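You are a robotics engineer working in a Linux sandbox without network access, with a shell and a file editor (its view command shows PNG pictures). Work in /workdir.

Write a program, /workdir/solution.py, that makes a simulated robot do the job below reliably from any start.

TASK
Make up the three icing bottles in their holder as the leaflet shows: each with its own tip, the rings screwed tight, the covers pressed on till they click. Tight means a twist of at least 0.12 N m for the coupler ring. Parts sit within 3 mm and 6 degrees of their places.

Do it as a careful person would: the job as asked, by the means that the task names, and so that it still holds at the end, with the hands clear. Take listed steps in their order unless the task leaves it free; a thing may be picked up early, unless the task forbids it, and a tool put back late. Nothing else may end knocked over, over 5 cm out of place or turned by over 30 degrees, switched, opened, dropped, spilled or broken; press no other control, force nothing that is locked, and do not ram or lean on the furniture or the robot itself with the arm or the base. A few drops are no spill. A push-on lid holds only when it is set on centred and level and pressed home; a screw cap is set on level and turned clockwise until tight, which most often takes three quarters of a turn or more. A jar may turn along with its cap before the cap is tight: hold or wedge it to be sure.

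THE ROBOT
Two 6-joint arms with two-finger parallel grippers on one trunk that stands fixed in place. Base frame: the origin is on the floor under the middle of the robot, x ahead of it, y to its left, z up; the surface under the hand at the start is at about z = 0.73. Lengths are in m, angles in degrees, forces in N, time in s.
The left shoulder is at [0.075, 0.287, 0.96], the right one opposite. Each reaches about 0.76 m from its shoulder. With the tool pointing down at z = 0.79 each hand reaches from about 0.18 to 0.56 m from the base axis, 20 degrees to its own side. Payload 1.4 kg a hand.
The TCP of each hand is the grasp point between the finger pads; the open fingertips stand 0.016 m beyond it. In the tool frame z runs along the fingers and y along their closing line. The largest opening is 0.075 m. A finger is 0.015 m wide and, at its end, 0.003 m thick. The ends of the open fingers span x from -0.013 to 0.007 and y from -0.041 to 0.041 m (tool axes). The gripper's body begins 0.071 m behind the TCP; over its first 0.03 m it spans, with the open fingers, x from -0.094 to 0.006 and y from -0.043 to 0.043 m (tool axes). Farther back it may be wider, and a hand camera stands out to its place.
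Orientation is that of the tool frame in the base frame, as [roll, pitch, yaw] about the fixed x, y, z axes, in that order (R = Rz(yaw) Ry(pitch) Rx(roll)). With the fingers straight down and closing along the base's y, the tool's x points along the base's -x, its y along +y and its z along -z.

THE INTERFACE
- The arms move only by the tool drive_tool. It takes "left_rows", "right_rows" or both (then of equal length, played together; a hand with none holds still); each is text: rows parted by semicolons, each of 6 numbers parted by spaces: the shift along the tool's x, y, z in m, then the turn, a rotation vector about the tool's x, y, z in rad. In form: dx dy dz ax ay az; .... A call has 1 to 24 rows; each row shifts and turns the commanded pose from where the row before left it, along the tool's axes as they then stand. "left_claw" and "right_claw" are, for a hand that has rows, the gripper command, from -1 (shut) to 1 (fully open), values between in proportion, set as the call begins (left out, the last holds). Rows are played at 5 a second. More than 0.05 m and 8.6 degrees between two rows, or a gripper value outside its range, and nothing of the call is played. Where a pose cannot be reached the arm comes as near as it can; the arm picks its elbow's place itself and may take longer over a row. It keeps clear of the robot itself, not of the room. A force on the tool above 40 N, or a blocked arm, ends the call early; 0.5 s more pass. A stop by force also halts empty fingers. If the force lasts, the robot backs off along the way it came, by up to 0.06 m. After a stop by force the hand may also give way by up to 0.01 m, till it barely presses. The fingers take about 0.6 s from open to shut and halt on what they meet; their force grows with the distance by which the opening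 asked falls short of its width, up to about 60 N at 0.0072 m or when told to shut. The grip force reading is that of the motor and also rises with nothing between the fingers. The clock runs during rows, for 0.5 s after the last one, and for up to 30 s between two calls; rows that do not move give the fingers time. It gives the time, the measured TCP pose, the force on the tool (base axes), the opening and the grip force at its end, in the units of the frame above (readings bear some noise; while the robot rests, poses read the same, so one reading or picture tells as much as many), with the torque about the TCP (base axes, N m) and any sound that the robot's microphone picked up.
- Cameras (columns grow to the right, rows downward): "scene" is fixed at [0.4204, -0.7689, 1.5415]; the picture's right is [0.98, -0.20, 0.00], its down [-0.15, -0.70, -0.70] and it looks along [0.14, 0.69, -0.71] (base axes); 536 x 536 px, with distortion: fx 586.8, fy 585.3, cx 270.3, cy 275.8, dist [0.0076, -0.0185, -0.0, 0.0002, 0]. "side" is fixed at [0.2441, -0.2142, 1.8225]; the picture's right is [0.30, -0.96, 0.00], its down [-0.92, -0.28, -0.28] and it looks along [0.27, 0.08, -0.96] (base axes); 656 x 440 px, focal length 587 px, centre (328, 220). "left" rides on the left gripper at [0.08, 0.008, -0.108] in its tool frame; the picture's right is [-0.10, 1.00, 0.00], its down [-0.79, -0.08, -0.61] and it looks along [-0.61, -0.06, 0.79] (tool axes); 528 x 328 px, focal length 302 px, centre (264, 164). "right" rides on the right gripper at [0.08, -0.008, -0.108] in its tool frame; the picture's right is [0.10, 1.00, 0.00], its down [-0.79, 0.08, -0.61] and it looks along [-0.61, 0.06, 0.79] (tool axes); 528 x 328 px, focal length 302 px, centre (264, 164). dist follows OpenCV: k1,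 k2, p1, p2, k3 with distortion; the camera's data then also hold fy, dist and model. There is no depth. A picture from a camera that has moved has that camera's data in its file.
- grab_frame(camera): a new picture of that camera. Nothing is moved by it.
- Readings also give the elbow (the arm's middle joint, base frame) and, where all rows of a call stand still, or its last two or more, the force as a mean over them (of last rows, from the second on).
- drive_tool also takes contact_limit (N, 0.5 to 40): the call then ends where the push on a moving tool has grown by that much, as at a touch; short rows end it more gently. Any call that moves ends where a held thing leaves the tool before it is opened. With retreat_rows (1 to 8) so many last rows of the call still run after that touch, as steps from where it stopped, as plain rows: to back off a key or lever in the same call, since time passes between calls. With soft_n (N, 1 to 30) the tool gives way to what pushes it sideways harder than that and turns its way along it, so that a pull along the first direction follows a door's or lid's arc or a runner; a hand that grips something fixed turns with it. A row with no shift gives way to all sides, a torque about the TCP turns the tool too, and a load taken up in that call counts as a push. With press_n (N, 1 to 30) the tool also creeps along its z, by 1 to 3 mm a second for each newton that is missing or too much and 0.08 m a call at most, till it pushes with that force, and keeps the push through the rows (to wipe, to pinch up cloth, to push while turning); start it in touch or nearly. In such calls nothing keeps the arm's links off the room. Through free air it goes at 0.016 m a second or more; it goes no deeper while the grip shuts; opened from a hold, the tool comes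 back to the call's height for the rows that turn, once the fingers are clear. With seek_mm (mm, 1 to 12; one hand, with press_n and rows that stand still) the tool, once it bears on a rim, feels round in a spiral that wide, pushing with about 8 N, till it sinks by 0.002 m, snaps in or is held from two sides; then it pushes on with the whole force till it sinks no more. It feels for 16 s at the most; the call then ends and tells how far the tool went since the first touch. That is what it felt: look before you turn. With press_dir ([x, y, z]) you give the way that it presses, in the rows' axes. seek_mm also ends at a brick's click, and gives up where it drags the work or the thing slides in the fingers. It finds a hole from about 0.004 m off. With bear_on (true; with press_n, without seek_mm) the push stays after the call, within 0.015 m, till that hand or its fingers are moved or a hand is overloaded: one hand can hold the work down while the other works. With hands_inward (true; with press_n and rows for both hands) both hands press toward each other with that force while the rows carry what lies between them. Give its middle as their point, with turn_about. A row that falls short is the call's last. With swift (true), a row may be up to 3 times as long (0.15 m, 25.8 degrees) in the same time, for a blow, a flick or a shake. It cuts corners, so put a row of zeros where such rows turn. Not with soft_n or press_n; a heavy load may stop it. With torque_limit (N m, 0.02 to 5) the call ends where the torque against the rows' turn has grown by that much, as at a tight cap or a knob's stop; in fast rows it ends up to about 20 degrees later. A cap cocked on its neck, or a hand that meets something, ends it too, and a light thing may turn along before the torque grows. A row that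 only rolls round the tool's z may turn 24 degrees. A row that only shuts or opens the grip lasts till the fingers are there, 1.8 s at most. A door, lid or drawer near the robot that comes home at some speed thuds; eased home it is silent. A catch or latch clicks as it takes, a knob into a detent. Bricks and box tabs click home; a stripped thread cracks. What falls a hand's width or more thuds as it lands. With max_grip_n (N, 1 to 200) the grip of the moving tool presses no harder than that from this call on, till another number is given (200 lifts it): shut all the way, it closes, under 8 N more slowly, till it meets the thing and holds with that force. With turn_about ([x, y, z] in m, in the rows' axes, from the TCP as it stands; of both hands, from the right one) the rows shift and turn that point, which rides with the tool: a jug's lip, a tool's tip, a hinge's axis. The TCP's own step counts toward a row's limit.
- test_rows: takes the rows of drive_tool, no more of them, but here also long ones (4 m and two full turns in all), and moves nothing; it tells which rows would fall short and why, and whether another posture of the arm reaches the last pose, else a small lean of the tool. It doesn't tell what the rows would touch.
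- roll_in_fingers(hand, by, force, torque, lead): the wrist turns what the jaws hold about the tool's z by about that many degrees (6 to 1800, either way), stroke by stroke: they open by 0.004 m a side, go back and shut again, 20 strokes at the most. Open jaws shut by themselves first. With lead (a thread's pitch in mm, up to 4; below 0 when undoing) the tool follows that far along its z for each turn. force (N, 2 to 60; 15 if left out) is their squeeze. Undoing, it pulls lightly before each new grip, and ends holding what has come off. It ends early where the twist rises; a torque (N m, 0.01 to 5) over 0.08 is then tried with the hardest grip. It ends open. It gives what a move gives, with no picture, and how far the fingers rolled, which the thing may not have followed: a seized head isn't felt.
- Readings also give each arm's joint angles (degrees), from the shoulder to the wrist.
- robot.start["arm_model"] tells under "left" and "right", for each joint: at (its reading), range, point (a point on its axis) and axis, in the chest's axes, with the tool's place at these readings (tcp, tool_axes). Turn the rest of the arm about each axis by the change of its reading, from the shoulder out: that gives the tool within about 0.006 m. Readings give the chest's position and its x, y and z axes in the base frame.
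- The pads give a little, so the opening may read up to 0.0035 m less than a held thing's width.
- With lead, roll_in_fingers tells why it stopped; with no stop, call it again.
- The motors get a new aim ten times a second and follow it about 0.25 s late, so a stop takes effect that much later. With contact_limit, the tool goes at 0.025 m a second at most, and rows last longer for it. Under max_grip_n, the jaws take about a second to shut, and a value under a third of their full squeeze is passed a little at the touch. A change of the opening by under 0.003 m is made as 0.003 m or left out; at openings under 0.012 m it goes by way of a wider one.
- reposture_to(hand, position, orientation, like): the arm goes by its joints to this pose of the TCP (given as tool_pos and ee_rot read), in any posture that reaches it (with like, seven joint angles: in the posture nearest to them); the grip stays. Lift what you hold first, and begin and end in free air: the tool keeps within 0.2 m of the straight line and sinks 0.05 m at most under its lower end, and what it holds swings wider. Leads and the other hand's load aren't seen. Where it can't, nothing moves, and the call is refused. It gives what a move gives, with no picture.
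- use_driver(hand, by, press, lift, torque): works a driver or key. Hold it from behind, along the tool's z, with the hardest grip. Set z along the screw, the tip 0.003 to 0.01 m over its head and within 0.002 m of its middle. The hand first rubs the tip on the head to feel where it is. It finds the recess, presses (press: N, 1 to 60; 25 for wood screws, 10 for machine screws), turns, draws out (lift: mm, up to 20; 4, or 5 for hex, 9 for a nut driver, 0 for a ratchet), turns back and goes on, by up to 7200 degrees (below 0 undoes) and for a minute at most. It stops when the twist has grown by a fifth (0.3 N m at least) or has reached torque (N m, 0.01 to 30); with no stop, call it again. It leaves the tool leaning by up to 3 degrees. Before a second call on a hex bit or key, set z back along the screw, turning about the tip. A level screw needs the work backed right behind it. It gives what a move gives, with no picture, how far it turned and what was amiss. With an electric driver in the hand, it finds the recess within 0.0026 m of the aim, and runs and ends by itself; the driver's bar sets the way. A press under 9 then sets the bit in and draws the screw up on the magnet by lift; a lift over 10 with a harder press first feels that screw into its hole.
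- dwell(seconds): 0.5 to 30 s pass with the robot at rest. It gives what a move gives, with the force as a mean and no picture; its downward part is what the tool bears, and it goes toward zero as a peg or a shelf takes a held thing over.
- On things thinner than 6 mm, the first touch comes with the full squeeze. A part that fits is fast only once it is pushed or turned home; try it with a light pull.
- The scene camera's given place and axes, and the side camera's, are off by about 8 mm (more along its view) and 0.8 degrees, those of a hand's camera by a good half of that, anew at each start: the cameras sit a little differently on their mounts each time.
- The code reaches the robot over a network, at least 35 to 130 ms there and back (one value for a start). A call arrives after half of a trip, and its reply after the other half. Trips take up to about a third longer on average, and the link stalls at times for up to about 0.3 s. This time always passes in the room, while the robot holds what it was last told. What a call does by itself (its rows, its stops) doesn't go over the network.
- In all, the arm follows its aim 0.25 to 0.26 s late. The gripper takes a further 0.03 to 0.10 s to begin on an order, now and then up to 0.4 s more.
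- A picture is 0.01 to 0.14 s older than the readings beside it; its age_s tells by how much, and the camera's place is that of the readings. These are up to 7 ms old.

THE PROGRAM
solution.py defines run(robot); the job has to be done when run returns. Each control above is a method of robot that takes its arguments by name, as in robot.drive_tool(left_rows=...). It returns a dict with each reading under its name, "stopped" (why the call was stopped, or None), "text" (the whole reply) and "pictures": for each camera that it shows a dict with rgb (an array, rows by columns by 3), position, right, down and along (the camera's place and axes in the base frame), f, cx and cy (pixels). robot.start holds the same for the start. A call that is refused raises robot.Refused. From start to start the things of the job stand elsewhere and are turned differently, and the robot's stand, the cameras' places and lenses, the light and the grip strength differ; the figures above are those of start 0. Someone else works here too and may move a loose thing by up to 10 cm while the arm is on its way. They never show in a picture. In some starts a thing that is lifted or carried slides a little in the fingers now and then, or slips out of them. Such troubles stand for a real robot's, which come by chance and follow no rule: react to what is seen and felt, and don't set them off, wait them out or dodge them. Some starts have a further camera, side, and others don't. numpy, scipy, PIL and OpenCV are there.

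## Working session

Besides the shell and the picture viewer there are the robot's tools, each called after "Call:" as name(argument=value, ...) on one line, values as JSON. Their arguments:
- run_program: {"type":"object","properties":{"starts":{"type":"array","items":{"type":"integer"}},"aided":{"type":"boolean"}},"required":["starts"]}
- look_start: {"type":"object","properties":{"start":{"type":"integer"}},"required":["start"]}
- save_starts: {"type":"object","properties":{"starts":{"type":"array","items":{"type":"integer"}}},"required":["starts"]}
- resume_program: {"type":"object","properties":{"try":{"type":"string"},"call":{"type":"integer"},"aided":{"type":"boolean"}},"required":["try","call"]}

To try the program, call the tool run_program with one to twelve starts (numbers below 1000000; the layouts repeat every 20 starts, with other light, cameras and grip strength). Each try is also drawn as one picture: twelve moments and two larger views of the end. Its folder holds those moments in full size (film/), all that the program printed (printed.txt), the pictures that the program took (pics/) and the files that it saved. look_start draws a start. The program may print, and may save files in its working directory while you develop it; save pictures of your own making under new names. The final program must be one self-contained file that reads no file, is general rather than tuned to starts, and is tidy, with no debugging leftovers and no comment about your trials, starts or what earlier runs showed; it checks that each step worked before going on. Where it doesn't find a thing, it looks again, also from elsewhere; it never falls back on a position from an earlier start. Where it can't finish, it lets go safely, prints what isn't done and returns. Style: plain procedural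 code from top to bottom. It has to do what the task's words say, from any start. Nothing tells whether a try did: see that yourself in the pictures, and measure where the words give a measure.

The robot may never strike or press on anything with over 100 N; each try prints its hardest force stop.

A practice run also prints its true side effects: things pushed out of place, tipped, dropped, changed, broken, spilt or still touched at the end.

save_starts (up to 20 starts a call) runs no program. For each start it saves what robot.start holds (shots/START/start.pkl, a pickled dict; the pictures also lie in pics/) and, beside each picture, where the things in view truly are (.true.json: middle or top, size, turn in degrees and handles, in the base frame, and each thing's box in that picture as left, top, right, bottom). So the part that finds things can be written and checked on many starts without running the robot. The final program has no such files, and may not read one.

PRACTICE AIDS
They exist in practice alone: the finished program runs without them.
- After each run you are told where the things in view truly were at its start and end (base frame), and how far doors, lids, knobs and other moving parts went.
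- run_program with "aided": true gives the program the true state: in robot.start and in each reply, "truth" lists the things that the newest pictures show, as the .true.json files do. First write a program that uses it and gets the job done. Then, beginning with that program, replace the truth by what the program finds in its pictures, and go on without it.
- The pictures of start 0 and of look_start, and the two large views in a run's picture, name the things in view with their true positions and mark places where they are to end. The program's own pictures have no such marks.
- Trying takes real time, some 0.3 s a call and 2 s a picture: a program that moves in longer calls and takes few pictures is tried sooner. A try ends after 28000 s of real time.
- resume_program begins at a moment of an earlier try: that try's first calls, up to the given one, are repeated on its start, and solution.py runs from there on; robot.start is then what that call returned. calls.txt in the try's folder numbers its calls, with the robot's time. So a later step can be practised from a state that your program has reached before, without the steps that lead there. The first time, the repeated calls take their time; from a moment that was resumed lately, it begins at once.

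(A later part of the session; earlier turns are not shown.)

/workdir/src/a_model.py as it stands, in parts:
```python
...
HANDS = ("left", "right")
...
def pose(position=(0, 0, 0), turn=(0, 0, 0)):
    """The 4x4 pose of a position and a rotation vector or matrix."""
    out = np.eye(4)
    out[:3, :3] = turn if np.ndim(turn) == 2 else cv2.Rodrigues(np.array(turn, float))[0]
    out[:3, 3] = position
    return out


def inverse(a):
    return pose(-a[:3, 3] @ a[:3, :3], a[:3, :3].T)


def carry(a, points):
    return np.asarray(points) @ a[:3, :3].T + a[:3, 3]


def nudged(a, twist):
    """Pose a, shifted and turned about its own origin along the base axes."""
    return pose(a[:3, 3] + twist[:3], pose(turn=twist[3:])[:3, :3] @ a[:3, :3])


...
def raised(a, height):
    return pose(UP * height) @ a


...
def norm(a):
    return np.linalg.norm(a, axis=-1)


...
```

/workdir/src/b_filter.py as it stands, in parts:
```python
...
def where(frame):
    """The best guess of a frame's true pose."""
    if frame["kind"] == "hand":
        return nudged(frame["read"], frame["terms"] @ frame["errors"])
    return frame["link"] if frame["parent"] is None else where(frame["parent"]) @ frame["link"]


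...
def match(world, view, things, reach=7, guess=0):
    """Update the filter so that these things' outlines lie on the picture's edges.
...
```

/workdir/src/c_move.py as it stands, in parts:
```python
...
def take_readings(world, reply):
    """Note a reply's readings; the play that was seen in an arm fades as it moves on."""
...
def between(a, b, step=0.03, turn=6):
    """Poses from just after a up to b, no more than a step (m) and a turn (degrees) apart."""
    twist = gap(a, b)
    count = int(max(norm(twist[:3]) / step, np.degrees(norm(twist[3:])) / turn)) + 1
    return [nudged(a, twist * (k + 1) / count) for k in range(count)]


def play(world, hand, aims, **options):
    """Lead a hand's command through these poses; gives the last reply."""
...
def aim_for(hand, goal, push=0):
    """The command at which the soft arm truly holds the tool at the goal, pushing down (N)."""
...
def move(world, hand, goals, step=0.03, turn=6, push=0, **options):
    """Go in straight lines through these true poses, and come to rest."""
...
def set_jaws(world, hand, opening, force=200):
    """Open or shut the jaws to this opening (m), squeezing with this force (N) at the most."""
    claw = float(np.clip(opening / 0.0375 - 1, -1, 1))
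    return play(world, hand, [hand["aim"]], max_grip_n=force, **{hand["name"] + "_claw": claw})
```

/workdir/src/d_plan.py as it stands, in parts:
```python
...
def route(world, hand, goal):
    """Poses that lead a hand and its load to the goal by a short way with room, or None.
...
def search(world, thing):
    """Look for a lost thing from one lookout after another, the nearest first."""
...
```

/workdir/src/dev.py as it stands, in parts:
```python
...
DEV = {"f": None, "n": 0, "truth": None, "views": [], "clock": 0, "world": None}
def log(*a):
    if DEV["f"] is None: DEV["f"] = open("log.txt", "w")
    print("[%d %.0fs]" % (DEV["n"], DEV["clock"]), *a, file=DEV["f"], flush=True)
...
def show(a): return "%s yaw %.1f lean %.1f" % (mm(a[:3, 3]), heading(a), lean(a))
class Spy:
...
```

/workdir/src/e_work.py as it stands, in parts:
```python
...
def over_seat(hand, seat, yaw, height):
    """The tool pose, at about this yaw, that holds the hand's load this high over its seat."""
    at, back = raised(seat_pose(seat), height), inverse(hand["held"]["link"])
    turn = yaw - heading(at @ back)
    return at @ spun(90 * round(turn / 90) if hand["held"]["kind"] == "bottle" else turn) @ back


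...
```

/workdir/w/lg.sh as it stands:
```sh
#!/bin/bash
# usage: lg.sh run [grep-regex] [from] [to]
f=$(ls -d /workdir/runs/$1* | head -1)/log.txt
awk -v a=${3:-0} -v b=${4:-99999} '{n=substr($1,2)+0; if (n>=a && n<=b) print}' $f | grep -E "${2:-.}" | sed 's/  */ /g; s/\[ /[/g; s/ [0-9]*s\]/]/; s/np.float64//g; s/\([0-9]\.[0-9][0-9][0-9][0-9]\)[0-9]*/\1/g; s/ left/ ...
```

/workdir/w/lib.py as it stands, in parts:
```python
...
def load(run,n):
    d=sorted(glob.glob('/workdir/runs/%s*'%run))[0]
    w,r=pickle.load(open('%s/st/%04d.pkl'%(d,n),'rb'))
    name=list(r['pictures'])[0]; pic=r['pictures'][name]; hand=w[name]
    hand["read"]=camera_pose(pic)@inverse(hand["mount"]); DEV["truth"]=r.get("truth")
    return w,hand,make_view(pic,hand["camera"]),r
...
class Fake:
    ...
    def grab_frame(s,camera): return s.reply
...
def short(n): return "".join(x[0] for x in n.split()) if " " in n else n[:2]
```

```bash
cd /workdir && cat > w/t23.py <<'E'
exec(open('/workdir/w/lib.py').read())
import re
# true slide of the held thing: log line "xx est [..] true-est [..]" after a look, against the hand pose of the next stored state
for run in sys.argv[1:]:
  for d in sorted(glob.glob('/workdir/runs/%s*'%run)):
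    L=open(d+'/log.txt').read().split('\n'); series={}
    for i,l in enumerate(L):
        m=re.match(r'\[(\d+) \d+s\] look (put|take) (\w+) \[([^\]]*)\] \[([^\]]*)\]',l)
        if not m: continue
        w=pickle.load(open(d+'/st/%04d.pkl'%int(m[1]),'rb'))[0]
        e=re.search(r'est \[([^\]]*)\] lean \S+ true-est \[([^\]]*)\] yaw \S+ tilt (\S+)',L[i+1])
        if not e: continue
        c=(np.array(e[1].split(),float)+np.array(e[2].split(),float))/1000
        H=pose((.532,.035,.738)); c=carry(where(w["holder"])@inverse(H),c)
        for n in HANDS:
            t=w[n]["held"]
            if t:
                at=where(w[n])
                if n==m[3]: at=nudged(at,np.r_[np.array(m[4].split(),float)/1000,np.radians(np.array(m[5].split(),float))])
                else: continue
                series.setdefault(t["name"],[]).append((int(m[1]),carry(inverse(at),c)*1000,e[3],w[n]["width"]*1000))
    out=[]
    for k,v in series.items():
        steps=[(b[0],b[1]-a[1],b[2]) for a,b in zip(v,v[1:])]
        big=["@%d %s t%s"%(n,np.round(s,0).astype(int),t) for n,s,t in steps if norm(s)>2.8]
        if big: out.append("%s %s"%(short(k)," ".join(big)))
    print(d.split('/')[-1],"; ".join(out))
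E
python3 w/t23.py 019 023 024 025 027 2>&1 | sed 's/  */ /g' | cut -c1-300
```

```text
019_start0 yb @38 [3 0 2] t2; c2 @976 [-1 -1 3] t5 @1003 [-4 -2 -3] t1 @1006 [5 3 1] t6
019_start3 
023_start1 
023_start2 yb @38 [3 0 4] t3
023_start4 st @326 [ 6 0 -3] t1
023_start5 
023_start6 r3 @489 [-3 0 2] t4
023_start7 gt @374 [ 7 0 -9] t1 @404 [ 0 1 -4] t0; r3 @453 [-4 0 2] t2; r2 @621 [ 4 0 -3] t0
023_start8 gt @311 [-4 0 1] t1; r2 @802 [ 3 1 -1] t0
023_start9 r2 @713 [-2 0 3] t1 @742 [-2 0 5] t2; c1 @989 [ 3 -2 0] t1
024_start100 yb @38 [3 1 5] t2
024_start101 
024_start102 gt @290 [ 0 -1 -3] t1
024_start103 gt @255 [ 2 -1 2] t4; r2 @490 [-4 0 3] t4
024_start104 yb @39 [-1 2 2] t0
024_start105 
024_start106 yb @39 [4 1 3] t3
024_start107 bt @208 [-1 1 -3] t0
024_start111 
024_start112 
024_start117 
024_start118 
025_start200 st @246 [ 6 0 -2] t0
025_start201 r3 @335 [-4 -1 2] t3; c1 @968 [ 2 -2 -1] t0
025_start202 st @267 [3 1 3] t1
025_start203 yb @59 [ 4 -1 -1] t0; gt @334 [-5 0 4] t0
025_start204 pb @148 [16 0 21] t0
025_start205 
025_start206 gb @106 [-3 0 -1] t0; bt @221 [-1 0 -3] t0; c3 @874 [ 5 -1 0] t179
025_start207 
025_start208 
025_start209 bt @199 [3 0 1] t2
025_start211 r1 @802 [-6 1 1] t4
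025_start212 
027_start321 
```

```bash
cd /workdir && for a in "025_start211 770 808" "023_start9 705 748" "024_start103 486 520" "023_start7 590 626"; do set -- $a; echo "== $a"; W=190 w/lg.sh $1 " est |lower|settle|set_jaws|look put|TROUB" $2 $3 | grep -v "find" | sed 's/ ho:.*//' ; done
```

```text
== 025_start211 770 808
[771] r1 est [437.5 104.5 761.3] lean 0.9 true-est [-0.5 -0.5 0.7] yaw -169.0 tilt 1
[773] look put L [-0.4 -1.6 -0. ] [-0. -0. -0.2]
[773] r1 est [533.5 116.2 914.8] lean 0.4 true-est [-1.5 -0.2 1.2] yaw 152.0 tilt 1
[776] look put L [0.1 -0.2 -0.3] [-0.1 0. -0. ]
[776] r1 est [532.8 117. 906.9] lean 0.2 true-est [-0.8 0. 1.1] yaw 152.0 tilt 0
[777] look put R [0.9 -0.8 -1.5] [-0. -0.1 -0.1] bo:83 r1:68 st:57 pb:56 gt:72 1.1s
[777] r1 est [532.1 117.3 907.5] lean 0.2 true-est [-0.1 -0.3 0.5] yaw 152.0 tilt 0
[779] settle (2) L at [528.6 117.7 913. ] yaw -19.8 lean 160.2 miss [0.6 -0.2 -0.2] [-0.2 -0.2 -0.2] lag [2.1 0.2 -2.1] [-0.6 0.1 -0.6] F [-0.6, -0.6, 0.1] w 36.6 g 9.0
[801] lower (22) bearing 17.2 L at [527.8 117.2 863.1] yaw -20.0 lean 160.1 miss [1.3 0.3 -3.3] [-0.1 -0.1 -0. ] lag [3.9 -1.3 -18. ] [-0. -0.1 -0.6] F [-1.6, 1.8, 7.2] w 36.0 g 11.5
[802] look put L [0.6 0.7 0.8] [-0. 0. 0.1]
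[802] r1 est [538.6 116. 854.2] lean 3.5 true-est [0.4 -0. -0.2] yaw 167.0 tilt 4
[803] look put R [0.6 0.5 -0.4] [0.1 0. 0. ] bo:83 r1:68 st:66 pb:21 2.1s
[803] r1 est [539.5 115.6 853.6] lean 3.2 true-est [-0.5 0.4 0.4] yaw 167.0 tilt 4
[807] r1 est [532.2 116.6 853.2] lean 0.2 true-est [-0.2 -0.6 -0.2] yaw 167.0 tilt 0
[808] r1 est [532.6 116.4 853. ] lean 0.2 true-est [-0.6 -0.4 0. ] yaw 167.0 tilt 0
== 023_start9 705 748
[705] r2 est [493. -198.6 745.8] lean 0.0 true-est [-0. 0.6 0.2] yaw -177.0 tilt 0
[710] settle (4) L at [479.5 -194.4 754.1] yaw -40.1 lean 135.0 miss [1.1 0.1 0.6] [-0.2 0.2 0.1] lag [-4. 5.7 -9.1] [1.1 1.5 -0.4] F [-3.6, 5.5, 0.2] w 59.6 g 0.0
[711] set_jaws (1) L at [479.5 -193.9 754.6] yaw -40.1 lean 135.2 lag [-4. 5.2 -9.6] [1.2 1.1 -0.5] F [-1.5, 1.1, 1.0] w 36.0 g 14.3
[713] r2 est [493.9 -201.3 760.3] lean 0.5 true-est [0.1 0.3 -0.3] yaw -178.0 tilt 1
[715] look put L [-0.7 -1. 1.1] [-0.2 0.1 -0.1]
[715] r2 est [528.7 116.5 916.9] lean 1.4 true-est [-1.7 0.5 1.1] yaw -157.0 tilt 1
[718] look put L [0.7 0.7 0. ] [0.1 0.1 0.1] bo:86 r1:84 r2:80 r3:83 yb:85 bt:83 gb:73 st:78 pb:64 gt:73 0.8s
[718] r2 est [532.4 116.8 911.2] lean 1.3 true-est [-1.4 0.2 1.8] yaw -157.0 tilt 1
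[719] look put R [0.2 0.8 -0.4] [0.1 -0.1 -0.3] bo:86 r2:62 st:88 pb:75 gt:76 1.5s
[719] r2 est [533.2 116.6 911.3] lean 1.6 true-est [-2.2 0.4 1.7] yaw -157.0 tilt 1
[720] settle (1) L at [518.9 118.7 911.4] yaw -19.8 lean 135.5 miss [0.1 0. -2.2] [0.4 0. -0.2] lag [0.5 1.3 -5.2] [1.1 0.8 -0.5] F [-2.0, 1.2, -0.1] w 35.8 g 14.0
[741] lower (21) bearing 17.1 L at [520.4 117. 859.9] yaw -19.8 lean 134.8 miss [-1.4 1.8 -3.8] [0.3 0.7 -0.2] lag [-1.7 3.4 -17.2] [1.2 1.8 -0.3] F [-3.6, 2.5, 5.0] w 35.3 g 10.8
[742] look put L [-0.5 1.1 2.3] [0.1 -0.2 0.4]
[742] r2 est [533.4 116.8 854.1] lean 0.8 true-est [2.6 -0.8 -0.1] yaw -164.0 tilt 2
[743] look put R [0. 1.3 0.7] [0.2 0.1 -0. ] bo:85 r2:36 st:87 pb:28 gt:34 4.0s
[743] r2 est [533.7 116.7 853.7] lean 0.6 true-est [3.3 -1.7 0.3] yaw -164.0 tilt 3
[747] r2 est [531.9 117.3 853.1] lean 0.3 true-est [0.1 -1.3 -0.1] yaw -164.0 tilt 0
[748] r2 est [531.8 117.2 852.9] lean 0.2 true-est [0.2 -1.2 0.1] yaw -164.0 tilt 0
== 024_start103 486 520
[489] lower (23) bearing 16.6 R at [518. 34.6 863.7] yaw 19.9 lean 144.3 miss [-1.1 -0. -5.2] [-0.2 0.5 0.1] lag [-2.5 -0.6 -16.9] [-0.3 1.7 -0. ] F [-1.8, -1.3, 4.2] w 35.6 g 11.4
[490] look put R [0.2 -0.2 0.9] [-0. -0. 0.1]
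[490] r2 est [535.7 35.6 854.4] lean 3.5 true-est [2.3 0.4 -0.4] yaw -153.0 tilt 4
[491] look put L [0.2 -0.8 0.2] [0.1 0. -0.1]
[491] r2 est [537.8 36.5 853.3] lean 3.6 true-est [0.2 -0.5 0.7] yaw -153.0 tilt 4
[495] r2 est [531. 35.4 853. ] lean 0.1 true-est [1. 0.6 -0. ] yaw -153.0 tilt 0
[496] r2 est [531.5 35.6 852.6] lean 0.5 true-est [0.5 0.4 0.4] yaw -153.0 tilt 0
[501] r2 est [531.5 35.6 852.6] lean 0.6 true-est [0.5 0.4 0.4] yaw -153.0 tilt 0
[503] r2 est [531.4 35.9 852.5] lean 0.6 true-est [0.6 0.1 0.5] yaw -153.0 tilt 0
[504] settle (1) L at [517.9 34.8 865.9] yaw 20.1 lean 154.8 miss [-0.3 0.8 -1.4] [0. 0.2 -0.1] lag [0.2 0.8 -4.9] [0.1 0.4 -0.1] F [0.7, -0.4, 0.3] w 52.4 g 0.0
[505] set_jaws (1) L at [516.9 35.4 859.3] yaw 19.9 lean 155.2 lag [1.3 0.4 1.8] [-0.2 -0.1 0.1] F [2.1, -0.2, 0.2] w 36.3 g 10.7
[510] r2 est [532. 35.5 851.8] lean 0.6 true-est [0. -0.5 0.2] yaw 107.0 tilt 0
[511] settle (1) L at [518.5 35.4 864.5] yaw 19.9 lean 155.0 miss [-0.4 -0.1 -0.7] [0.4 0.1 0.1] lag [-0.9 -0.9 -3.2] [0.6 0.1 0.2] F [-4.6, 3.4, -0.3] w 52.4 g 0.1
[512] set_jaws (1) L at [518.8 35.6 863.7] yaw 20.1 lean 155.2 lag [-1.2 -1.2 -2.3] [0.4 -0. -0.1] F [-1.5, 1.2, -0.3] w 36.7 g 13.1
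[517] r2 est [532.2 35.4 850.9] lean 0.6 true-est [-0.2 -0.4 1.1] yaw 8.0 tilt 0
[518] settle (1) L at [519.1 35.9 864.2] yaw 19.8 lean 155.0 miss [-0.7 -0.6 -1.3] [0.4 0.1 0.2] lag [-1.6 -0.6 -3.6] [0.6 0.1 0.3] F [-0.9, 1.9, 0.9] w 51.7 g 0.0
[519] set_jaws (1) L at [518.3 35.7 861.7] yaw 20.1 lean 155.1 lag [-0.8 -0.4 -0.9] [0.2 -0.2 0.1] F [0.4, -0.5, 0.7] w 36.5 g 14.2
== 023_start7 590 626
[591] r2 est [522.8 -219.4 762.4] lean 0.3 true-est [0.2 0.4 0.6] yaw -180.0 tilt 0
[593] look put R [-1.9 0.1 -0.7] [-0.2 0.1 0.1]
[593] r2 est [533. 33.6 918. ] lean 0.5 true-est [1. 0.4 -0. ] yaw -169.0 tilt 1
[596] look put R [-0.7 -0. 0.1] [-0.1 -0.1 -0. ]
[596] r2 est [533.6 34.8 913.5] lean 0.6 true-est [1.4 0.2 0.5] yaw -170.0 tilt 1
[597] look put L [0.5 -0.2 -0.1] [-0.1 -0. 0.3]
[597] r2 est [534.3 35.1 912.7] lean 0.6 true-est [0.7 -0.1 1.3] yaw -170.0 tilt 1
[599] settle (2) R at [523.9 26.6 910.9] yaw 20.1 lean 144.9 miss [-0.2 0.1 0.8] [0.3 -0.1 -0.1] lag [-1.5 1.9 -4.6] [0.5 0.1 -0.3] F [3.3, 3.2, 0.9] w 36.5 g 12.9
[620] lower (21) bearing 18.1 R at [528.2 27.9 862.6] yaw 20.0 lean 143.5 miss [-4.5 -1.1 -3.9] [-0.7 1. 0.1] lag [-9.7 -1.6 -18.8] [-0.9 2.6 0.3] F [-3.1, -3.5, 0.3] w 36.8 g 13.4
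[621] look put R [-0.7 0.7 0.5] [-0.2 -0.2 0.2]
[621] r2 est [535.4 36.9 851.4] lean 1.0 true-est [-3.4 -1.9 1.6] yaw -173.0 tilt 0
[622] look put L [0.5 -0.3 0.4] [0. -0.1 0.1]
[622] r2 est [532.3 35.8 852.4] lean 0.3 true-est [-0.3 -0.8 0.6] yaw -173.0 tilt 0
[626] r2 est [531.5 35. 852.7] lean 0.2 true-est [-0.5 0. 0.3] yaw -173.0 tilt 0
```

```bash
cd /workdir && cat > w/t24.py <<'E'
import glob,re,numpy as np,collections
S=collections.defaultdict(list)
for d in sorted(glob.glob('runs/02[3457]_*')):
    L=open(d+'/log.txt').read().split('\n'); part=None
    for i,l in enumerate(L):
        m=re.search(r'PART (.*) cp',l)
        if m: part=[k for k in ('bottle','tip','ring','cover') if k in m[1]][0]
        m=re.search(r'lower \((\d+)\) bearing ([\d.]+).* at \[([^\]]*)\].*lean (\S+) miss \[([^\]]*)\]',l)
        if m:
            e=[re.search(r'est \[([^\]]*)\] lean (\S+) true-est \[([^\]]*)\] yaw \S+ tilt (\S+)',x) for x in L[i+1:i+9] if 'find' not in x]
            e=[x for x in e if x][:2]
            if len(e)<2 or float(m[3].split()[2])<795+30*(part!='bottle'): continue
            c=np.array(e[1][1].split(),float)+np.array(e[1][3].split(),float)
            if abs(c[0]-532)>15: continue
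            dy=min((c[1]-y for y in (-47,35,117)),key=abs)
            S[part].append((-6-float(m[5].split()[2]),float(m[2]),c[0]-532,dy,c[2],float(e[1][4]),180-float(m[4]),d[5:],l.split()[0]))
for k,v in S.items():
    a=np.array([x[:7] for x in v]); print(k,len(v))
    for j,n in enumerate("handz bearing dx dy z tilt tooltilt".split()): print("  ",n,np.round(np.percentile(a[:,j],[0,5,25,50,75,95,100]),1))
    print("  ",[(x[7],x[8],round(x[0],1),round(x[2]),x[5],round(x[6])) for x in v if abs(x[2])>3 or x[5]>2][:30])
E
python3 w/t24.py
```

```text
bottle 99
   handz [-1.9 -1.5 -1.  -0.4  0.4  2.7  5.5]
   bearing [16.  16.2 16.7 17.4 18.1 18.7 18.9]
   dx [-1. -1.  0.  0.  1.  1.  1.]
   dy [-2. -2. -1. -1.  0.  1.  1.]
   z [802. 803. 803. 803. 803. 803. 803.]
   tilt [0. 0. 0. 0. 1. 1. 2.]
   tooltilt [19.6 20.1 20.5 25.3 39.5 40.7 41.1]
   []
tip 101
   handz [-3.3 -2.  -0.8 -0.3  0.6 10.6 12. ]
   bearing [16.  16.1 16.6 17.5 18.1 18.7 19. ]
   dx [0. 1. 2. 2. 3. 8. 9.]
   dy [-6. -3. -1.  0.  1.  3.  5.]
   z [868. 868. 868. 868. 868. 879. 879.]
   tilt [0. 0. 0. 1. 1. 2. 5.]
   tooltilt [19.  20.  24.6 28.7 44.5 47.  51.1]
   [('023_start1', '[274', 2.4, 4, 1.0, 40), ('023_start4', '[238', 10.6, 9, 1.0, 35), ('023_start4', '[255', 10.8, 8, 1.0, 35), ('023_start4', '[270', 10.5, 9, 1.0, 35), ('023_start4', '[287', 8.6, 6, 0.0, 37), ('023_start4', '[386', 9.4, 8, 5.0, 48), ('023_start5', '[255', -1.3, 4, 1.0, 30), ('023_start5', '[296', 1.2, 4, 1.0, 44), ('023_start6', '[276', 1.0, 4, 1.0, 40), ('023_start7', '[245', 0.1, 3, 3.0, 37), ('023_start7', '[280', 12.0, 6, 1.0, 47), ('023_start7', '[298', 10.6, 8, 0.0, 47), ('023_start7', '[318', 11.3, 6, 0.0, 47), ('023_start7', '[333', 10.4, 7, 1.0, 47), ('023_start9', '[246', 1.0, 4, 1.0, 28), ('023_start9', '[296', -0.9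, 4, 1.0, 47), ('024_start100', '[275', 0.8, 4, 1.0, 46), ('024_start101', '[269', -3.3, 1, 3.0, 37), ('024_start106', '[293', -0.9, 5, 2.0, 45), ('024_start107', '[248', -0.3, 4, 1.0, 28), ('024_start117', '[232', 11.4, 9, 0.0, 31), ('025_start206', '[259', -0.4, 4, 1.0, 28), ('025_start207', '[289', 1.4, 4, 2.0, 29), ('025_start207', '[366', -0.1, 4, 1.0, 20), ('025_start211', '[346', 1.3, 4, 1.0, 45)]
ring 87
   handz [-3.6 -3.2 -2.3 -1.8 -1.4 -0.4  2. ]
   bearing [16.  16.1 16.6 17.3 18.  18.6 19. ]
   dx [0. 1. 2. 2. 3. 5. 7.]
   dy [-3. -2.  0.  0.  1.  2.  2.]
   z [853. 853. 853. 854. 854. 854. 857.]
   tilt [0. 0. 1. 1. 2. 3. 4.]
   tooltilt [19.9 25.3 25.8 35.9 44.8 46.4 46.9]
   [('023_start5', '[700', -3.3, 4, 2.0, 46), ('023_start6', '[488', -1.0, 6, 4.0, 36), ('023_start7', '[452', -0.9, 4, 2.0, 25), ('023_start9', '[511', -0.7, 4, 3.0, 35), ('023_start9', '[741', -2.2, 5, 3.0, 45), ('024_start100', '[485', -1.0, 4, 2.0, 36), ('024_start100', '[663', -3.3, 4, 2.0, 46), ('024_start101', '[675', -2.7, 4, 1.0, 46), ('024_start103', '[489', -0.8, 6, 4.0, 36), ('024_start103', '[649', -3.0, 5, 2.0, 41), ('024_start104', '[657', -2.4, 4, 2.0, 46), ('024_start107', '[642', -2.8, 4, 2.0, 47), ('024_start111', '[325', -1.8, 5, 3.0, 26), ('024_start112', '[716', -2.2, 4, 1.0, 46), ('024_start117', '[686', -2.6, 4, 2.0, 47), ('025_start201', '[334', -1.5, 6, 3.0, 26), ('025_start202', '[790', -2.5, 5, 3.0, 47), ('025_start206', '[708', -2.5, 4, 2.0, 46), ('025_start211', '[600', -0.5, 4, 2.0, 36), ('025_start211', '[801', -2.7, 7, 4.0, 20)]
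cover 123
   handz [-2.4 -1.5 -0.9 -0.2 12.6 13.5 13.9]
   bearing [16.  16.2 16.7 17.5 18.2 19.  19.3]
   dx [-1.  0.  1.  2.  3.  4.  6.]
   dy [-5.  -3.9  0.   1.   1.   2.   3. ]
   z [886. 886. 886. 886. 899. 899. 899.]
   tilt [  0.   0.   0.   1. 178. 180. 180.]
   tooltilt [22.9 24.  25.3 29.4 35.8 45.8 49.8]
   [('024_start103', '[858', -0.7, 4, 0.0, 36), ('024_start103', '[914', -0.3, 4, 0.0, 45), ('024_start106', '[931', 1.1, 4, 1.0, 46), ('025_start203', '[1009', 12.5, 2, 179.0, 36), ('025_start203', '[1031', 12.6, 2, 179.0, 37), ('025_start203', '[1047', 12.6, 1, 178.0, 37), ('025_start203', '[1065', 13.4, 5, 178.0, 38), ('025_start203', '[1119', 11.8, 0, 180.0, 25), ('025_start203', '[1136', 13.1, 2, 179.0, 28), ('025_start203', '[1158', 12.7, 0, 178.0, 30), ('025_start203', '[1173', 13.1, 4, 179.0, 30), ('025_start203', '[1231', 13.1, 4, 179.0, 24), ('025_start203', '[1245', 13.3, 1, 178.0, 24), ('025_start203', '[1262', 13.9, -1, 178.0, 24), ('025_start203', '[1275', 13.1, 3, 178.0, 24), ('025_start203', '[1331', 12.7, 2, 180.0, 25), ('025_start203', '[1347', 12.7, 2, 179.0, 26), ('025_start203', '[1361', 13.1, 0, 180.0, 26), ('025_start203', '[1375', 12.6, 4, 179.0, 27), ('025_start203', '[1447', 11.4, 1, 180.0, 25), ('025_start203', '[1462', 13.5, 2, 180.0, 26), ('025_start203', '[1478', 13.0, -1, 180.0, 27), ('025_start203', '[1491', 12.6, 3, 179.0, 27), ('025_start203', '[1546', 13.1, 1, 180.0, 23), ('025_start203', '[1567', 13.5, 1, 178.0, 23), ('025_start203', '[1584', 13.2, -1, 178.0, 24), ('025_start203', '[1602', 13.5, 3, 178.0, 24), ('025_start206', '[895', 12.7, 3, 178.0, 27), ('025_start206', '[909', 13.7, 2, 177.0, 28), ('025_start206', '[926', 13.7, 0, 176.0, 28)]
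```

```bash
cd /workdir && cat src/dev.py; W=250 w/lg.sh 027_start321 "" 262 270; sed -n '264,270p' runs/027_start321/calls.txt; sed -n '180,185p' runs/025_start212/calls.txt
```

```text
# ---- development hooks
import pickle, time, os
np.set_printoptions(linewidth=200, suppress=True, precision=1)
DEV = {"f": None, "n": 0, "truth": None, "views": [], "clock": 0, "world": None}
def log(*a):
    if DEV["f"] is None: DEV["f"] = open("log.txt", "w")
    print("[%d %.0fs]" % (DEV["n"], DEV["clock"]), *a, file=DEV["f"], flush=True)
def lean(a):
    return np.degrees(np.arccos(np.clip(a[2, 2], -1, 1)))
def mm(v): return np.round(np.asarray(v) * 1000, 1)
def tw(t): return "%s %s" % (mm(t[:3]), np.round(np.degrees(t[3:]), 1))
def show(a): return "%s yaw %.1f lean %.1f" % (mm(a[:3, 3]), heading(a), lean(a))
class Spy:
    def __init__(s, robot): s.r = robot; s.start = robot.start; s.Refused = robot.Refused; DEV["truth"] = robot.start.get("truth")
    def __getattr__(s, k):
        def call(**kw):
            DEV["n"] += 1
            r = getattr(s.r, k)(**kw)
            DEV["clock"] = r.get("clock", DEV["clock"]); DEV["reply"] = r
            if r.get("truth"): DEV["truth"] = r["truth"]
            extra = [l for l in r["text"].split("\n") if not l.startswith(("left_", "right_", "chest", "clock", "taken", "stops so far", "left joints", "right joints"))]
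            if extra or r["stopped"]: log("REPLY", k, r["stopped"], extra)
            return r
        return call
def overlay(world, view, k=2):
    im = cv2.resize(view["image"].clip(0, 255).astype(np.uint8), None, fx=k, fy=k, interpolation=cv2.INTER_CUBIC)
    eye = where(view["camera"])
    for t in known_things(world) + [view["camera"]["parent"]]:
        for u in project(view, eye, carry(where(t), visible_outline(world, view, t)[0])):
            cv2.circle(im, (int(round((u[0] + .5) * k - .5)), int(round((u[1] + .5) * k - .5))), 1 if k > 2 else 0, (255, 0, 0) if t["kind"] != "hand" else (0, 255, 255), -1)
    return im[::-1, ::-1]
def save_view(world, view, tag=""):
    os.makedirs("ov", exist_ok=True)
    cv2.imwrite("ov/%04d_%s_%s.jpg" % (DEV["n"], view["camera"]["name"][0], tag), overlay(world, view)[:, :, ::-1], [cv2.IMWRITE_JPEG_QUALITY, 92, cv2.IMWRITE_JPEG_SAMPLING_FACTOR, cv2.IMWRITE_JPEG_SAMPLING_FACTOR_444])
def truth_near(thing):
    word = {"holder": "holder", "bottle": "icing bottle", "tip": "piping", "ring": "ring", "cover": "cover", "board": "board"}[thing["kind"]]
    c = carry(where(thing), UP * {"holder": .023, "bottle": .0555, "tip": .021, "ring": .008, "cover": .01, "board": .004}[thing["kind"]])
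    T = [t for t in DEV["truth"] or [] if word in t["name"]]
    if not T: return "no truth"
    t = min(T, key=lambda t: norm(np.array(t["centre"]) - c))
    return "est %s lean %.1f | true %s yaw %s tilt %s" % (mm(c), lean(where(thing)), t["centre"], t["yaw"], t["tilt"])
def things_from_truth(world, truth):
    count = {}
    for t in truth:
        n = t["name"]; kind = [k for w, k in (("holder", "holder"), ("board", "board"), ("icing", "bottle"), ("piping", "tip"), ("ring", "ring"), ("cover", "cover")) if w in n][0]
        count[kind] = count.get(kind, 0) + 1
        name = kind if kind in ("holder", "board") else n.split()[0] + " " + kind if kind in ("bottle", "tip") else "%s %d" % (kind, count[kind])
        world[name] = add_frame(world, spread((.5, .5, .1), (.05, .05, .3 if kind in ("bottle", "holder", "board") else 0)), kind=kind, name=name, parent=None, known=True,
                                link=pose([*t["centre"][:2], t["foot_top_z"][0]]) @ spun(t["yaw"] + 90))
[262] look take R [-0. 0.2 0.6] [-0. -0. -0.1] ho:71 bo:78 r1:79 r3:79 yb:87 gt:68 0.8s
[262] gt est [598.1 -149.9 758.7] lean 0.0 true-est [-1.1 -0.1 0.3] yaw -90.0 tilt 0
[264] settle (1) R at [586.2 -157.4 759.3] yaw 10.1 lean 135.1 miss [0.7 0.3 -0.8] [-0. -0.1 -0.1] lag [1.1 0.2 -1.6] [-0. -0.2 -0.3] F [-1.7, 0.4, 1.6] w 48.4 g 0.1
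[265] set_jaws (1) R at [588.8 -157. 760.1] yaw 9.9 lean 134.6 lag [-1.5 -0.2 -2.4] [-0.2 0.3 -0.1] F [-0.9, 0.3, 0.6] w 22.8 g 6.6
[267] look take R [-0.8 0.7 -0.1] [0. -0. -0.] ho:72 bo:82 r1:79 r3:84 yb:81 gt:69 0.8s
[267] gt est [593.6 -150.3 771.6] lean 0.4 true-est [0.4 0.3 0.4] yaw -91.0 tilt 1
[268] REPLY drive_tool stopped in row 6 (right hand): the held thing L the tool; the commanded pose is now the measured one ['stopped in row 6 (right hand): the held thing left the tool; the commanded pose is now the measured one']
[268] TROUBLE the gold tip slipped out
[268] free_hands (0) done
[270] look look_for_missing R [-1.7 1.5 0.4] [0.2 -0. 0. ] ho:64 bo:77 yb:74 bt:80 gb:73 st:73 pb:72 0.6s
264 387.8 s drive_tool
265 390.9 s drive_tool
266 392.9 s drive_tool
267 393.0 s grab_frame
268 397.0 s drive_tool
269 400.6 s drive_tool
270 400.7 s grab_frame
180 256.1 s drive_tool
181 258.6 s drive_tool
182 260.6 s drive_tool
183 260.7 s grab_frame
184 264.6 s drive_tool
185 265.8 s drive_tool
```

```bash
cd /workdir && cat > w/slip.py <<'E'

def run(robot):
    world, r = pickle.load(open(STATE, "rb")); spy = Spy(robot); world["robot"] = spy; DEV["reply"] = r
    hand = world["right"]; thing = hand["held"]
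    if FORCE: set_jaws(world, hand, 0, FORCE)
    if WAIT: take_readings(world, spy.dwell(seconds=WAIT))
    seat = [s for t, s in world["steps"] if t is thing][0]
    goal = over_seat(hand, seat, YAW, seat["mouth"] + 0.014)
    way = route(world, hand, goal); print([show(w) for w in [where(hand)] + way], hand["width"])
    aims = [hand["aim"]]
    for g in way: aims += between(aims[-1], aim_for(hand, g), STEP, 6)
    try:
        for k in range(1, len(aims), CHUNK):
            r = play(world, hand, aims[k:k + CHUNK]); print(k, r["clock"], show(where(hand)), hand["width"], r["right_finger_force"])
    except Trouble as t: print(t, DEV["reply"]["text"][:300], show(where(hand)))
    r = spy.grab_frame(camera="right"); print([(t["name"], t["centre"], t["tilt"]) for t in r["truth"] if thing["name"].split()[0] + " pip" in t["name"]])
E
mkp() { (cd src; cat a_model.py b_filter.py c_move.py d_look.py d_plan.py e_work.py dev.py ../w/slip.py; echo "$1") > solution.py; }; declare -f mkp > w/mkp.sh
mkp "STATE='/workdir/runs/027_start321/st/0267.pkl'; YAW=30; FORCE=0; WAIT=0; STEP=0.03; CHUNK=24"
```

```text
(no output)
```

Call:
resume_program(try="027_start321", call=267, aided=true)

```text
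start 321: the program ran to its end; ended at 396 s after 2 calls; force stops 0; side effects: none; picture: runs/031_start321/film.png
truly, at the start (base frame, m): marble bottle holder middle [0.532, 0.035, 0.761], turned -90.0 degrees; pink icing bottle middle [0.582, 0.335, 0.793], turned -84.0 degrees; gold piping tip middle [0.597, -0.15, 0.759], turned -90.0 degrees; green icing bottle middle [0.542, 0.235, 0.793], turned -99.0 degrees; silver piping tip middle [0.447, -0.15, 0.759], turned -90.0 degrees; yellow icing bottle middle [0.472, 0.335, 0.793], turned -76.0 degrees; black piping tip middle [0.522, -0.15, 0.759], turned -90.0 degrees; coupler ring middle [0.447, -0.22, 0.746], turned 180.0 degrees; tip cover middle [0.447, -0.285, 0.748], turned 180.0 degrees; coupler ring middle [0.522, -0.22, 0.746], turned 180.0 degrees; tip cover middle [0.522, -0.285, 0.748], turned 180.0 degrees; coupler ring middle [0.597, -0.22, 0.746], turned 180.0 degrees; tip cover middle [0.597, -0.285, 0.748], turned 180.0 degrees; bottle board middle [0.522, 0.035, 0.734], turned -90.0 degrees
truly, at the end (base frame, m): marble bottle holder middle [0.532, 0.035, 0.761], turned -90.0 degrees; pink icing bottle middle [0.532, 0.117, 0.802], turned -90.0 degrees; gold piping tip middle [0.597, -0.149, 0.759], turned -95.0 degrees; green icing bottle middle [0.532, 0.035, 0.802], turned -90.0 degrees; silver piping tip middle [0.532, 0.035, 0.868], turned -62.0 degrees; yellow icing bottle middle [0.532, -0.048, 0.802], turned -90.0 degrees; black piping tip middle [0.532, -0.047, 0.868], turned -82.0 degrees; coupler ring middle [0.447, -0.22, 0.746], turned 180.0 degrees; tip cover middle [0.447, -0.285, 0.748], turned 180.0 degrees; coupler ring middle [0.522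, -0.22, 0.746], turned 180.0 degrees; tip cover middle [0.522, -0.285, 0.748], turned 180.0 degrees; coupler ring middle [0.597, -0.22, 0.746], turned 180.0 degrees; tip cover middle [0.597, -0.285, 0.748], turned 180.0 degrees; icing bottle leaflet middle [0.807, -0.248, 0.863], turned -79.0 degrees; bottle board middle [0.522, 0.035, 0.734], turned -90.0 degrees
['[ 586.5 -157.5  773.2] yaw 9.9 lean 135.2', '[ 586.5 -157.5  943.2] yaw 9.9 lean 135.2', '[524.1 108.6 934.5] yaw 30.0 lean 134.7', '[524.1 108.6 894.5] yaw 30.0 lean 134.7'] 0.0228
the gold tip slipped out clock: 396.2
left_tool_pos: [0.3204, 0.3762, 0.9483]
left_ee_rot: [177.4, 20.2, 173.1]
left_ft_force: [0.8, -0.1, -0.8]
left_moment: [-0.02, 0.0, 0.0]
left_width: 0.0484
left_finger_force: 0.0
left_joint angles: [-16.1, -9.0, 0.0, 120.0, 49.4, 84.7, -21.7]
left_elbow: [0.0389, 0.2941, 1.2208]
right_ [ 584.9 -156.2  918.5] yaw 10.1 lean 135.5
[('gold piping tip', [0.597, -0.149, 0.759], 0)]
```

```bash
cd /workdir && cat > w/slip.py <<'E'

def run(robot):
    world, r = pickle.load(open(STATE, "rb")); spy = Spy(robot); world["robot"] = spy; DEV["reply"] = r
    hand = world["right"]; thing = hand["held"]
    if FORCE: r = set_jaws(world, hand, 0, FORCE); print("grip", hand["width"], r["right_finger_force"])
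    if WAIT: take_readings(world, spy.dwell(seconds=WAIT))
    seat = [s for t, s in world["steps"] if t is thing][0]
    goal = over_seat(hand, seat, YAW, seat["mouth"] + 0.014)
    way = route(world, hand, goal)
    aims = [hand["aim"]]
    for g in way: aims += between(aims[-1], aim_for(hand, g), STEP, 6)
    try:
        for k in range(1, len(aims), CHUNK):
            r = play(world, hand, aims[k:k + CHUNK]); print(k, r["clock"], mm(where(hand)[:3, 3]), hand["width"], r["right_finger_force"])
    except Trouble as t: print(t, [l for l in DEV["reply"]["text"].split("\n") if "stopped" in l or "heard" in l], show(where(hand)))
    r = spy.grab_frame(camera="right"); print([(t["name"], t["centre"], t["tilt"]) for t in r["truth"] if thing["name"].split()[0] + " pip" in t["name"]])
E
. w/mkp.sh; mkp "STATE='/workdir/runs/027_start321/st/0267.pkl'; YAW=30; FORCE=0; WAIT=0; STEP=0.008; CHUNK=3"
```

```text
(no output)
```

Call:
resume_program(try="027_start321", call=267, aided=true)

```text
start 321: the program ran to its end; ended at 419 s after 22 calls; force stops 0; side effects: nozzle pink is still touched; picture: runs/032_start321/film.png
truly, at the start (base frame, m): marble bottle holder middle [0.532, 0.035, 0.761], turned -90.0 degrees; pink icing bottle middle [0.582, 0.335, 0.793], turned -84.0 degrees; gold piping tip middle [0.597, -0.15, 0.759], turned -90.0 degrees; green icing bottle middle [0.542, 0.235, 0.793], turned -99.0 degrees; silver piping tip middle [0.447, -0.15, 0.759], turned -90.0 degrees; yellow icing bottle middle [0.472, 0.335, 0.793], turned -76.0 degrees; black piping tip middle [0.522, -0.15, 0.759], turned -90.0 degrees; coupler ring middle [0.447, -0.22, 0.746], turned 180.0 degrees; tip cover middle [0.447, -0.285, 0.748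], turned 180.0 degrees; coupler ring middle [0.522, -0.22, 0.746], turned 180.0 degrees; tip cover middle [0.522, -0.285, 0.748], turned 180.0 degrees; coupler ring middle [0.597, -0.22, 0.746], turned 180.0 degrees; tip cover middle [0.597, -0.285, 0.748], turned 180.0 degrees; bottle board middle [0.522, 0.035, 0.734], turned -90.0 degrees
truly, at the end (base frame, m): marble bottle holder middle [0.532, 0.035, 0.761], turned -90.0 degrees; pink icing bottle middle [0.532, 0.117, 0.802], turned -90.0 degrees; gold piping tip middle [0.531, 0.116, 0.897], turned -71.0 degrees; green icing bottle middle [0.532, 0.035, 0.802], turned -90.0 degrees; silver piping tip middle [0.532, 0.035, 0.868], turned -62.0 degrees; yellow icing bottle middle [0.532, -0.048, 0.802], turned -90.0 degrees; black piping tip middle [0.532, -0.047, 0.868], turned -82.0 degrees; coupler ring middle [0.447, -0.22, 0.746], turned 180.0 degrees; tip cover middle [0.447, -0.285, 0.748], turned 180.0 degrees; coupler ring middle [0.522, -0.22, 0.746], turned 180.0 degrees; tip cover middle [0.522, -0.285, 0.748], turned 180.0 degrees; coupler ring middle [0.597, -0.22, 0.746], turned 180.0 degrees; tip cover middle [0.597, -0.285, 0.748], turned 180.0 degrees; bottle board middle [0.522, 0.035, 0.734], turned -90.0 degrees
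1 395.1 [ 587.3 -157.6  797.5] 0.0228 6.0
4 396.3 [ 586.3 -157.3  819.2] 0.0228 6.7
7 397.5 [ 586.7 -157.4  843. ] 0.0228 6.5
10 398.7 [ 585.5 -157.7  866.3] 0.0228 6.8
13 399.9 [ 586.8 -158.   890. ] 0.0228 6.6
16 401.1 [ 586.2 -157.5  913.2] 0.0228 6.1
19 402.3 [ 585.6 -157.   936.3] 0.0228 6.1
22 403.5 [ 579.1 -134.7  937.3] 0.0228 6.8
25 404.7 [ 575.5 -112.4  943.4] 0.0228 6.7
28 405.9 [569.  -88.8 942.1] 0.0228 6.4
31 407.1 [564.  -66.8 942.8] 0.0228 6.6
34 408.3 [557.7 -43.4 941.4] 0.0228 6.4
37 409.5 [554.8 -21.2 939. ] 0.0228 6.2
40 410.7 [548.    0.3 938.5] 0.0228 6.9
43 411.9 [543.5  24.4 939.2] 0.0228 6.0
46 413.1 [537.3  48.1 938. ] 0.0228 6.1
49 414.3 [532.2  70.9 938. ] 0.0228 6.7
52 415.6 [527.3  93.5 937.5] 0.0228 6.6
55 416.8 [523.1 107.3 931.8] 0.0228 6.5
58 418.0 [523.8 108.3 910.4] 0.0228 5.9
61 419.0 [524.1 108.8 899.5] 0.0228 6.4
[('gold piping tip', [0.531, 0.116, 0.897], 0)]
```

```bash
cd /workdir && . w/mkp.sh; mkp "STATE='/workdir/runs/027_start321/st/0267.pkl'; YAW=30; FORCE=15; WAIT=0; STEP=0.03; CHUNK=24"
```

```text
(no output)
```

Call:
resume_program(try="027_start321", call=267, aided=true)

```text
start 321: the program ran to its end; ended at 399 s after 3 calls; force stops 0; side effects: nozzle pink is still touched; picture: runs/033_start321/film.png
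truly, at the start (base frame, m): marble bottle holder middle [0.532, 0.035, 0.761], turned -90.0 degrees; pink icing bottle middle [0.582, 0.335, 0.793], turned -84.0 degrees; gold piping tip middle [0.597, -0.15, 0.759], turned -90.0 degrees; green icing bottle middle [0.542, 0.235, 0.793], turned -99.0 degrees; silver piping tip middle [0.447, -0.15, 0.759], turned -90.0 degrees; yellow icing bottle middle [0.472, 0.335, 0.793], turned -76.0 degrees; black piping tip middle [0.522, -0.15, 0.759], turned -90.0 degrees; coupler ring middle [0.447, -0.22, 0.746], turned 180.0 degrees; tip cover middle [0.447, -0.285, 0.748], turned 180.0 degrees; coupler ring middle [0.522, -0.22, 0.746], turned 180.0 degrees; tip cover middle [0.522, -0.285, 0.748], turned 180.0 degrees; coupler ring middle [0.597, -0.22, 0.746], turned 180.0 degrees; tip cover middle [0.597, -0.285, 0.748], turned 180.0 degrees; bottle board middle [0.522, 0.035, 0.734], turned -90.0 degrees
truly, at the end (base frame, m): marble bottle holder middle [0.532, 0.035, 0.761], turned -90.0 degrees; pink icing bottle middle [0.532, 0.117, 0.802], turned -90.0 degrees; gold piping tip middle [0.529, 0.117, 0.892], turned -74.0 degrees; green icing bottle middle [0.532, 0.035, 0.802], turned -90.0 degrees; silver piping tip middle [0.532, 0.035, 0.868], turned -62.0 degrees; yellow icing bottle middle [0.532, -0.048, 0.802], turned -90.0 degrees; black piping tip middle [0.532, -0.047, 0.868], turned -82.0 degrees; coupler ring middle [0.447, -0.22, 0.746], turned 180.0 degrees; tip cover middle [0.447, -0.285, 0.748], turned 180.0 degrees; coupler ring middle [0.522, -0.22, 0.746], turned 180.0 degrees; tip cover middle [0.522, -0.285, 0.748], turned 180.0 degrees; coupler ring middle [0.597, -0.22, 0.746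], turned 180.0 degrees; tip cover middle [0.597, -0.285, 0.748], turned 180.0 degrees; bottle board middle [0.522, 0.035, 0.734], turned -90.0 degrees
grip 0.0224 14.5
1 399.3 [522.9 108.9 895.1] 0.0222 13.4
[('gold piping tip', [0.529, 0.117, 0.892], 1)]
```

```bash
cd /workdir && cat > w/slip.py <<'E'

def run(robot):
    world, r = pickle.load(open(STATE, "rb")); spy = Spy(robot); world["robot"] = spy; DEV["reply"] = r
    hand = world["right"]; thing = hand["held"]
    if FORCE: r = set_jaws(world, hand, 0, FORCE); print("grip", hand["width"], r["right_finger_force"])
    if WAIT: take_readings(world, spy.dwell(seconds=WAIT))
    start = where(hand)
    def rel():
        r = spy.grab_frame(camera="right"); t = [t for t in r["truth"] if thing["name"].split()[0] + " pip" in t["name"]]
        return t and (mm(carry(inverse(where(hand)), t[0]["centre"])).tolist(), t[0]["tilt"], t[0]["yaw"])
    print(rel())
    try:
        for k in range(REPS):
            for g in (raised(start, 0.15), raised(start, 0.01)):
                r = move(world, hand, [g], STEP); print(k, r["clock"], hand["width"], r["right_finger_force"], rel())
    except Trouble as t: print(t, [l for l in DEV["reply"]["text"].split("\n") if "stopped" in l or "heard" in l], show(where(hand)))
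E
. w/mkp.sh; mkp "STATE='/workdir/runs/027_start321/st/0267.pkl'; FORCE=0; WAIT=7; STEP=0.03; REPS=5"
```

```text
(no output)
```

Call:
resume_program(try="027_start321", call=267, aided=true)

```text
start 321: the program ran to its end; ended at 424 s after 22 calls; force stops 0; side effects: nozzle pink is still touched; picture: runs/034_start321/film.png
truly, at the start (base frame, m): marble bottle holder middle [0.532, 0.035, 0.761], turned -90.0 degrees; pink icing bottle middle [0.582, 0.335, 0.793], turned -84.0 degrees; gold piping tip middle [0.597, -0.15, 0.759], turned -90.0 degrees; green icing bottle middle [0.542, 0.235, 0.793], turned -99.0 degrees; silver piping tip middle [0.447, -0.15, 0.759], turned -90.0 degrees; yellow icing bottle middle [0.472, 0.335, 0.793], turned -76.0 degrees; black piping tip middle [0.522, -0.15, 0.759], turned -90.0 degrees; coupler ring middle [0.447, -0.22, 0.746], turned 180.0 degrees; tip cover middle [0.447, -0.285, 0.748], turned 180.0 degrees; coupler ring middle [0.522, -0.22, 0.746], turned 180.0 degrees; tip cover middle [0.522, -0.285, 0.748], turned 180.0 degrees; coupler ring middle [0.597, -0.22, 0.746], turned 180.0 degrees; tip cover middle [0.597, -0.285, 0.748], turned 180.0 degrees; bottle board middle [0.522, 0.035, 0.734], turned -90.0 degrees
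truly, at the end (base frame, m): marble bottle holder middle [0.532, 0.035, 0.761], turned -90.0 degrees; pink icing bottle middle [0.532, 0.117, 0.802], turned -90.0 degrees; gold piping tip middle [0.595, -0.149, 0.787], turned -95.0 degrees; green icing bottle middle [0.532, 0.035, 0.802], turned -90.0 degrees; silver piping tip middle [0.532, 0.035, 0.868], turned -62.0 degrees; yellow icing bottle middle [0.532, -0.048, 0.802], turned -90.0 degrees; black piping tip middle [0.532, -0.047, 0.868], turned -82.0 degrees; coupler ring middle [0.447, -0.22, 0.746], turned 180.0 degrees; tip cover middle [0.447, -0.285, 0.748], turned 180.0 degrees; coupler ring middle [0.522, -0.22, 0.746], turned 180.0 degrees; tip cover middle [0.522, -0.285, 0.748], turned 180.0 degrees; coupler ring middle [0.597, -0.22, 0.746], turned 180.0 degrees; tip cover middle [0.597, -0.285, 0.748], turned 180.0 degrees; bottle board middle [0.522, 0.035, 0.734], turned -90.0 degrees; icing bottle leaflet middle [0.807, -0.248, 0.863], turned -79.0 degrees
([-5.3, 5.9, 7.8], 1, -91.0)
0 402.9 0.0228 6.4 ([-5.0, 4.4, 6.3], 1, -91.0)
0 405.2 0.0228 6.0 ([-5.8, 6.1, 7.0], 0, -91.0)
1 407.5 0.0228 6.9 ([-5.0, 4.9, 6.8], 1, -91.0)
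1 409.8 0.0224 5.1 ([-6.3, 6.2, 7.0], 1, -95.0)
2 412.1 0.0224 5.0 ([-4.9, 6.0, 7.3], 2, -95.0)
2 414.4 0.0224 4.8 ([-6.7, 7.2, 7.2], 1, -95.0)
3 416.7 0.0224 5.0 ([-5.5, 6.5, 6.7], 2, -95.0)
3 419.0 0.0224 4.6 ([-6.0, 4.7, 7.7], 1, -95.0)
4 421.3 0.0224 5.1 ([-5.0, 6.3, 7.6], 2, -95.0)
4 423.6 0.0224 4.8 ([-6.5, 5.5, 7.2], 1, -95.0)
```

```bash
cd /workdir && . w/mkp.sh; mkp "STATE='/workdir/runs/027_start321/st/0267.pkl'; FORCE=12; WAIT=0; STEP=0.045; REPS=8"
```

```text
(no output)
```

Call:
resume_program(try="027_start321", call=267, aided=true)

```text
start 321: the program ran to its end; ended at 428 s after 34 calls; force stops 0; side effects: nozzle pink is still touched; picture: runs/035_start321/film.png
truly, at the start (base frame, m): marble bottle holder middle [0.532, 0.035, 0.761], turned -90.0 degrees; pink icing bottle middle [0.582, 0.335, 0.793], turned -84.0 degrees; gold piping tip middle [0.597, -0.15, 0.759], turned -90.0 degrees; green icing bottle middle [0.542, 0.235, 0.793], turned -99.0 degrees; silver piping tip middle [0.447, -0.15, 0.759], turned -90.0 degrees; yellow icing bottle middle [0.472, 0.335, 0.793], turned -76.0 degrees; black piping tip middle [0.522, -0.15, 0.759], turned -90.0 degrees; coupler ring middle [0.447, -0.22, 0.746], turned 180.0 degrees; tip cover middle [0.447, -0.285, 0.748], turned 180.0 degrees; coupler ring middle [0.522, -0.22, 0.746], turned 180.0 degrees; tip cover middle [0.522, -0.285, 0.748], turned 180.0 degrees; coupler ring middle [0.597, -0.22, 0.746], turned 180.0 degrees; tip cover middle [0.597, -0.285, 0.748], turned 180.0 degrees; bottle board middle [0.522, 0.035, 0.734], turned -90.0 degrees
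truly, at the end (base frame, m): marble bottle holder middle [0.532, 0.035, 0.761], turned -90.0 degrees; pink icing bottle middle [0.532, 0.117, 0.802], turned -90.0 degrees; gold piping tip middle [0.594, -0.149, 0.787], turned -95.0 degrees; green icing bottle middle [0.532, 0.035, 0.802], turned -90.0 degrees; silver piping tip middle [0.532, 0.035, 0.868], turned -62.0 degrees; yellow icing bottle middle [0.532, -0.048, 0.802], turned -90.0 degrees; black piping tip middle [0.532, -0.047, 0.868], turned -82.0 degrees; coupler ring middle [0.447, -0.22, 0.746], turned 180.0 degrees; tip cover middle [0.447, -0.285, 0.748], turned 180.0 degrees; coupler ring middle [0.522, -0.22, 0.746], turned 180.0 degrees; tip cover middle [0.522, -0.285, 0.748], turned 180.0 degrees; coupler ring middle [0.597, -0.22, 0.746], turned 180.0 degrees; tip cover middle [0.597, -0.285, 0.748], turned 180.0 degrees; bottle board middle [0.522, 0.035, 0.734], turned -90.0 degrees; icing bottle leaflet middle [0.807, -0.248, 0.863], turned -79.0 degrees
grip 0.0226 9.8
([-5.1, 5.9, 7.1], 1, -91.0)
0 396.5 0.0226 9.5 ([-5.2, 6.5, 7.4], 1, -91.0)
0 398.6 0.0226 9.9 ([-6.6, 6.1, 7.1], 0, -91.0)
1 400.7 0.0226 10.1 ([-5.2, 5.3, 6.4], 1, -91.0)
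1 402.8 0.0226 9.8 ([-6.2, 6.7, 7.2], 0, -91.0)
2 404.9 0.0226 9.9 ([-4.6, 7.1, 6.7], 1, -91.0)
2 406.9 0.0226 9.8 ([-5.7, 6.0, 6.8], 0, -91.0)
3 409.1 0.0226 9.7 ([-5.1, 5.1, 6.5], 1, -91.0)
3 411.1 0.0226 9.6 ([-6.0, 6.6, 6.7], 0, -91.0)
4 413.2 0.0226 10.0 ([-5.1, 5.0, 6.9], 1, -91.0)
4 415.3 0.0226 9.8 ([-5.9, 4.4, 6.7], 0, -91.0)
5 417.4 0.0226 9.9 ([-5.0, 5.7, 6.8], 1, -91.0)
5 419.5 0.0226 9.9 ([-5.9, 6.4, 7.4], 0, -91.0)
6 421.6 0.0226 9.0 ([-5.3, 7.2, 6.8], 1, -91.0)
6 423.7 0.0226 10.3 ([-6.2, 6.0, 6.6], 0, -91.0)
7 425.8 0.0224 8.1 ([-5.0, 5.8, 6.6], 2, -95.0)
7 427.9 0.0224 8.2 ([-6.1, 5.7, 7.7], 1, -95.0)
```

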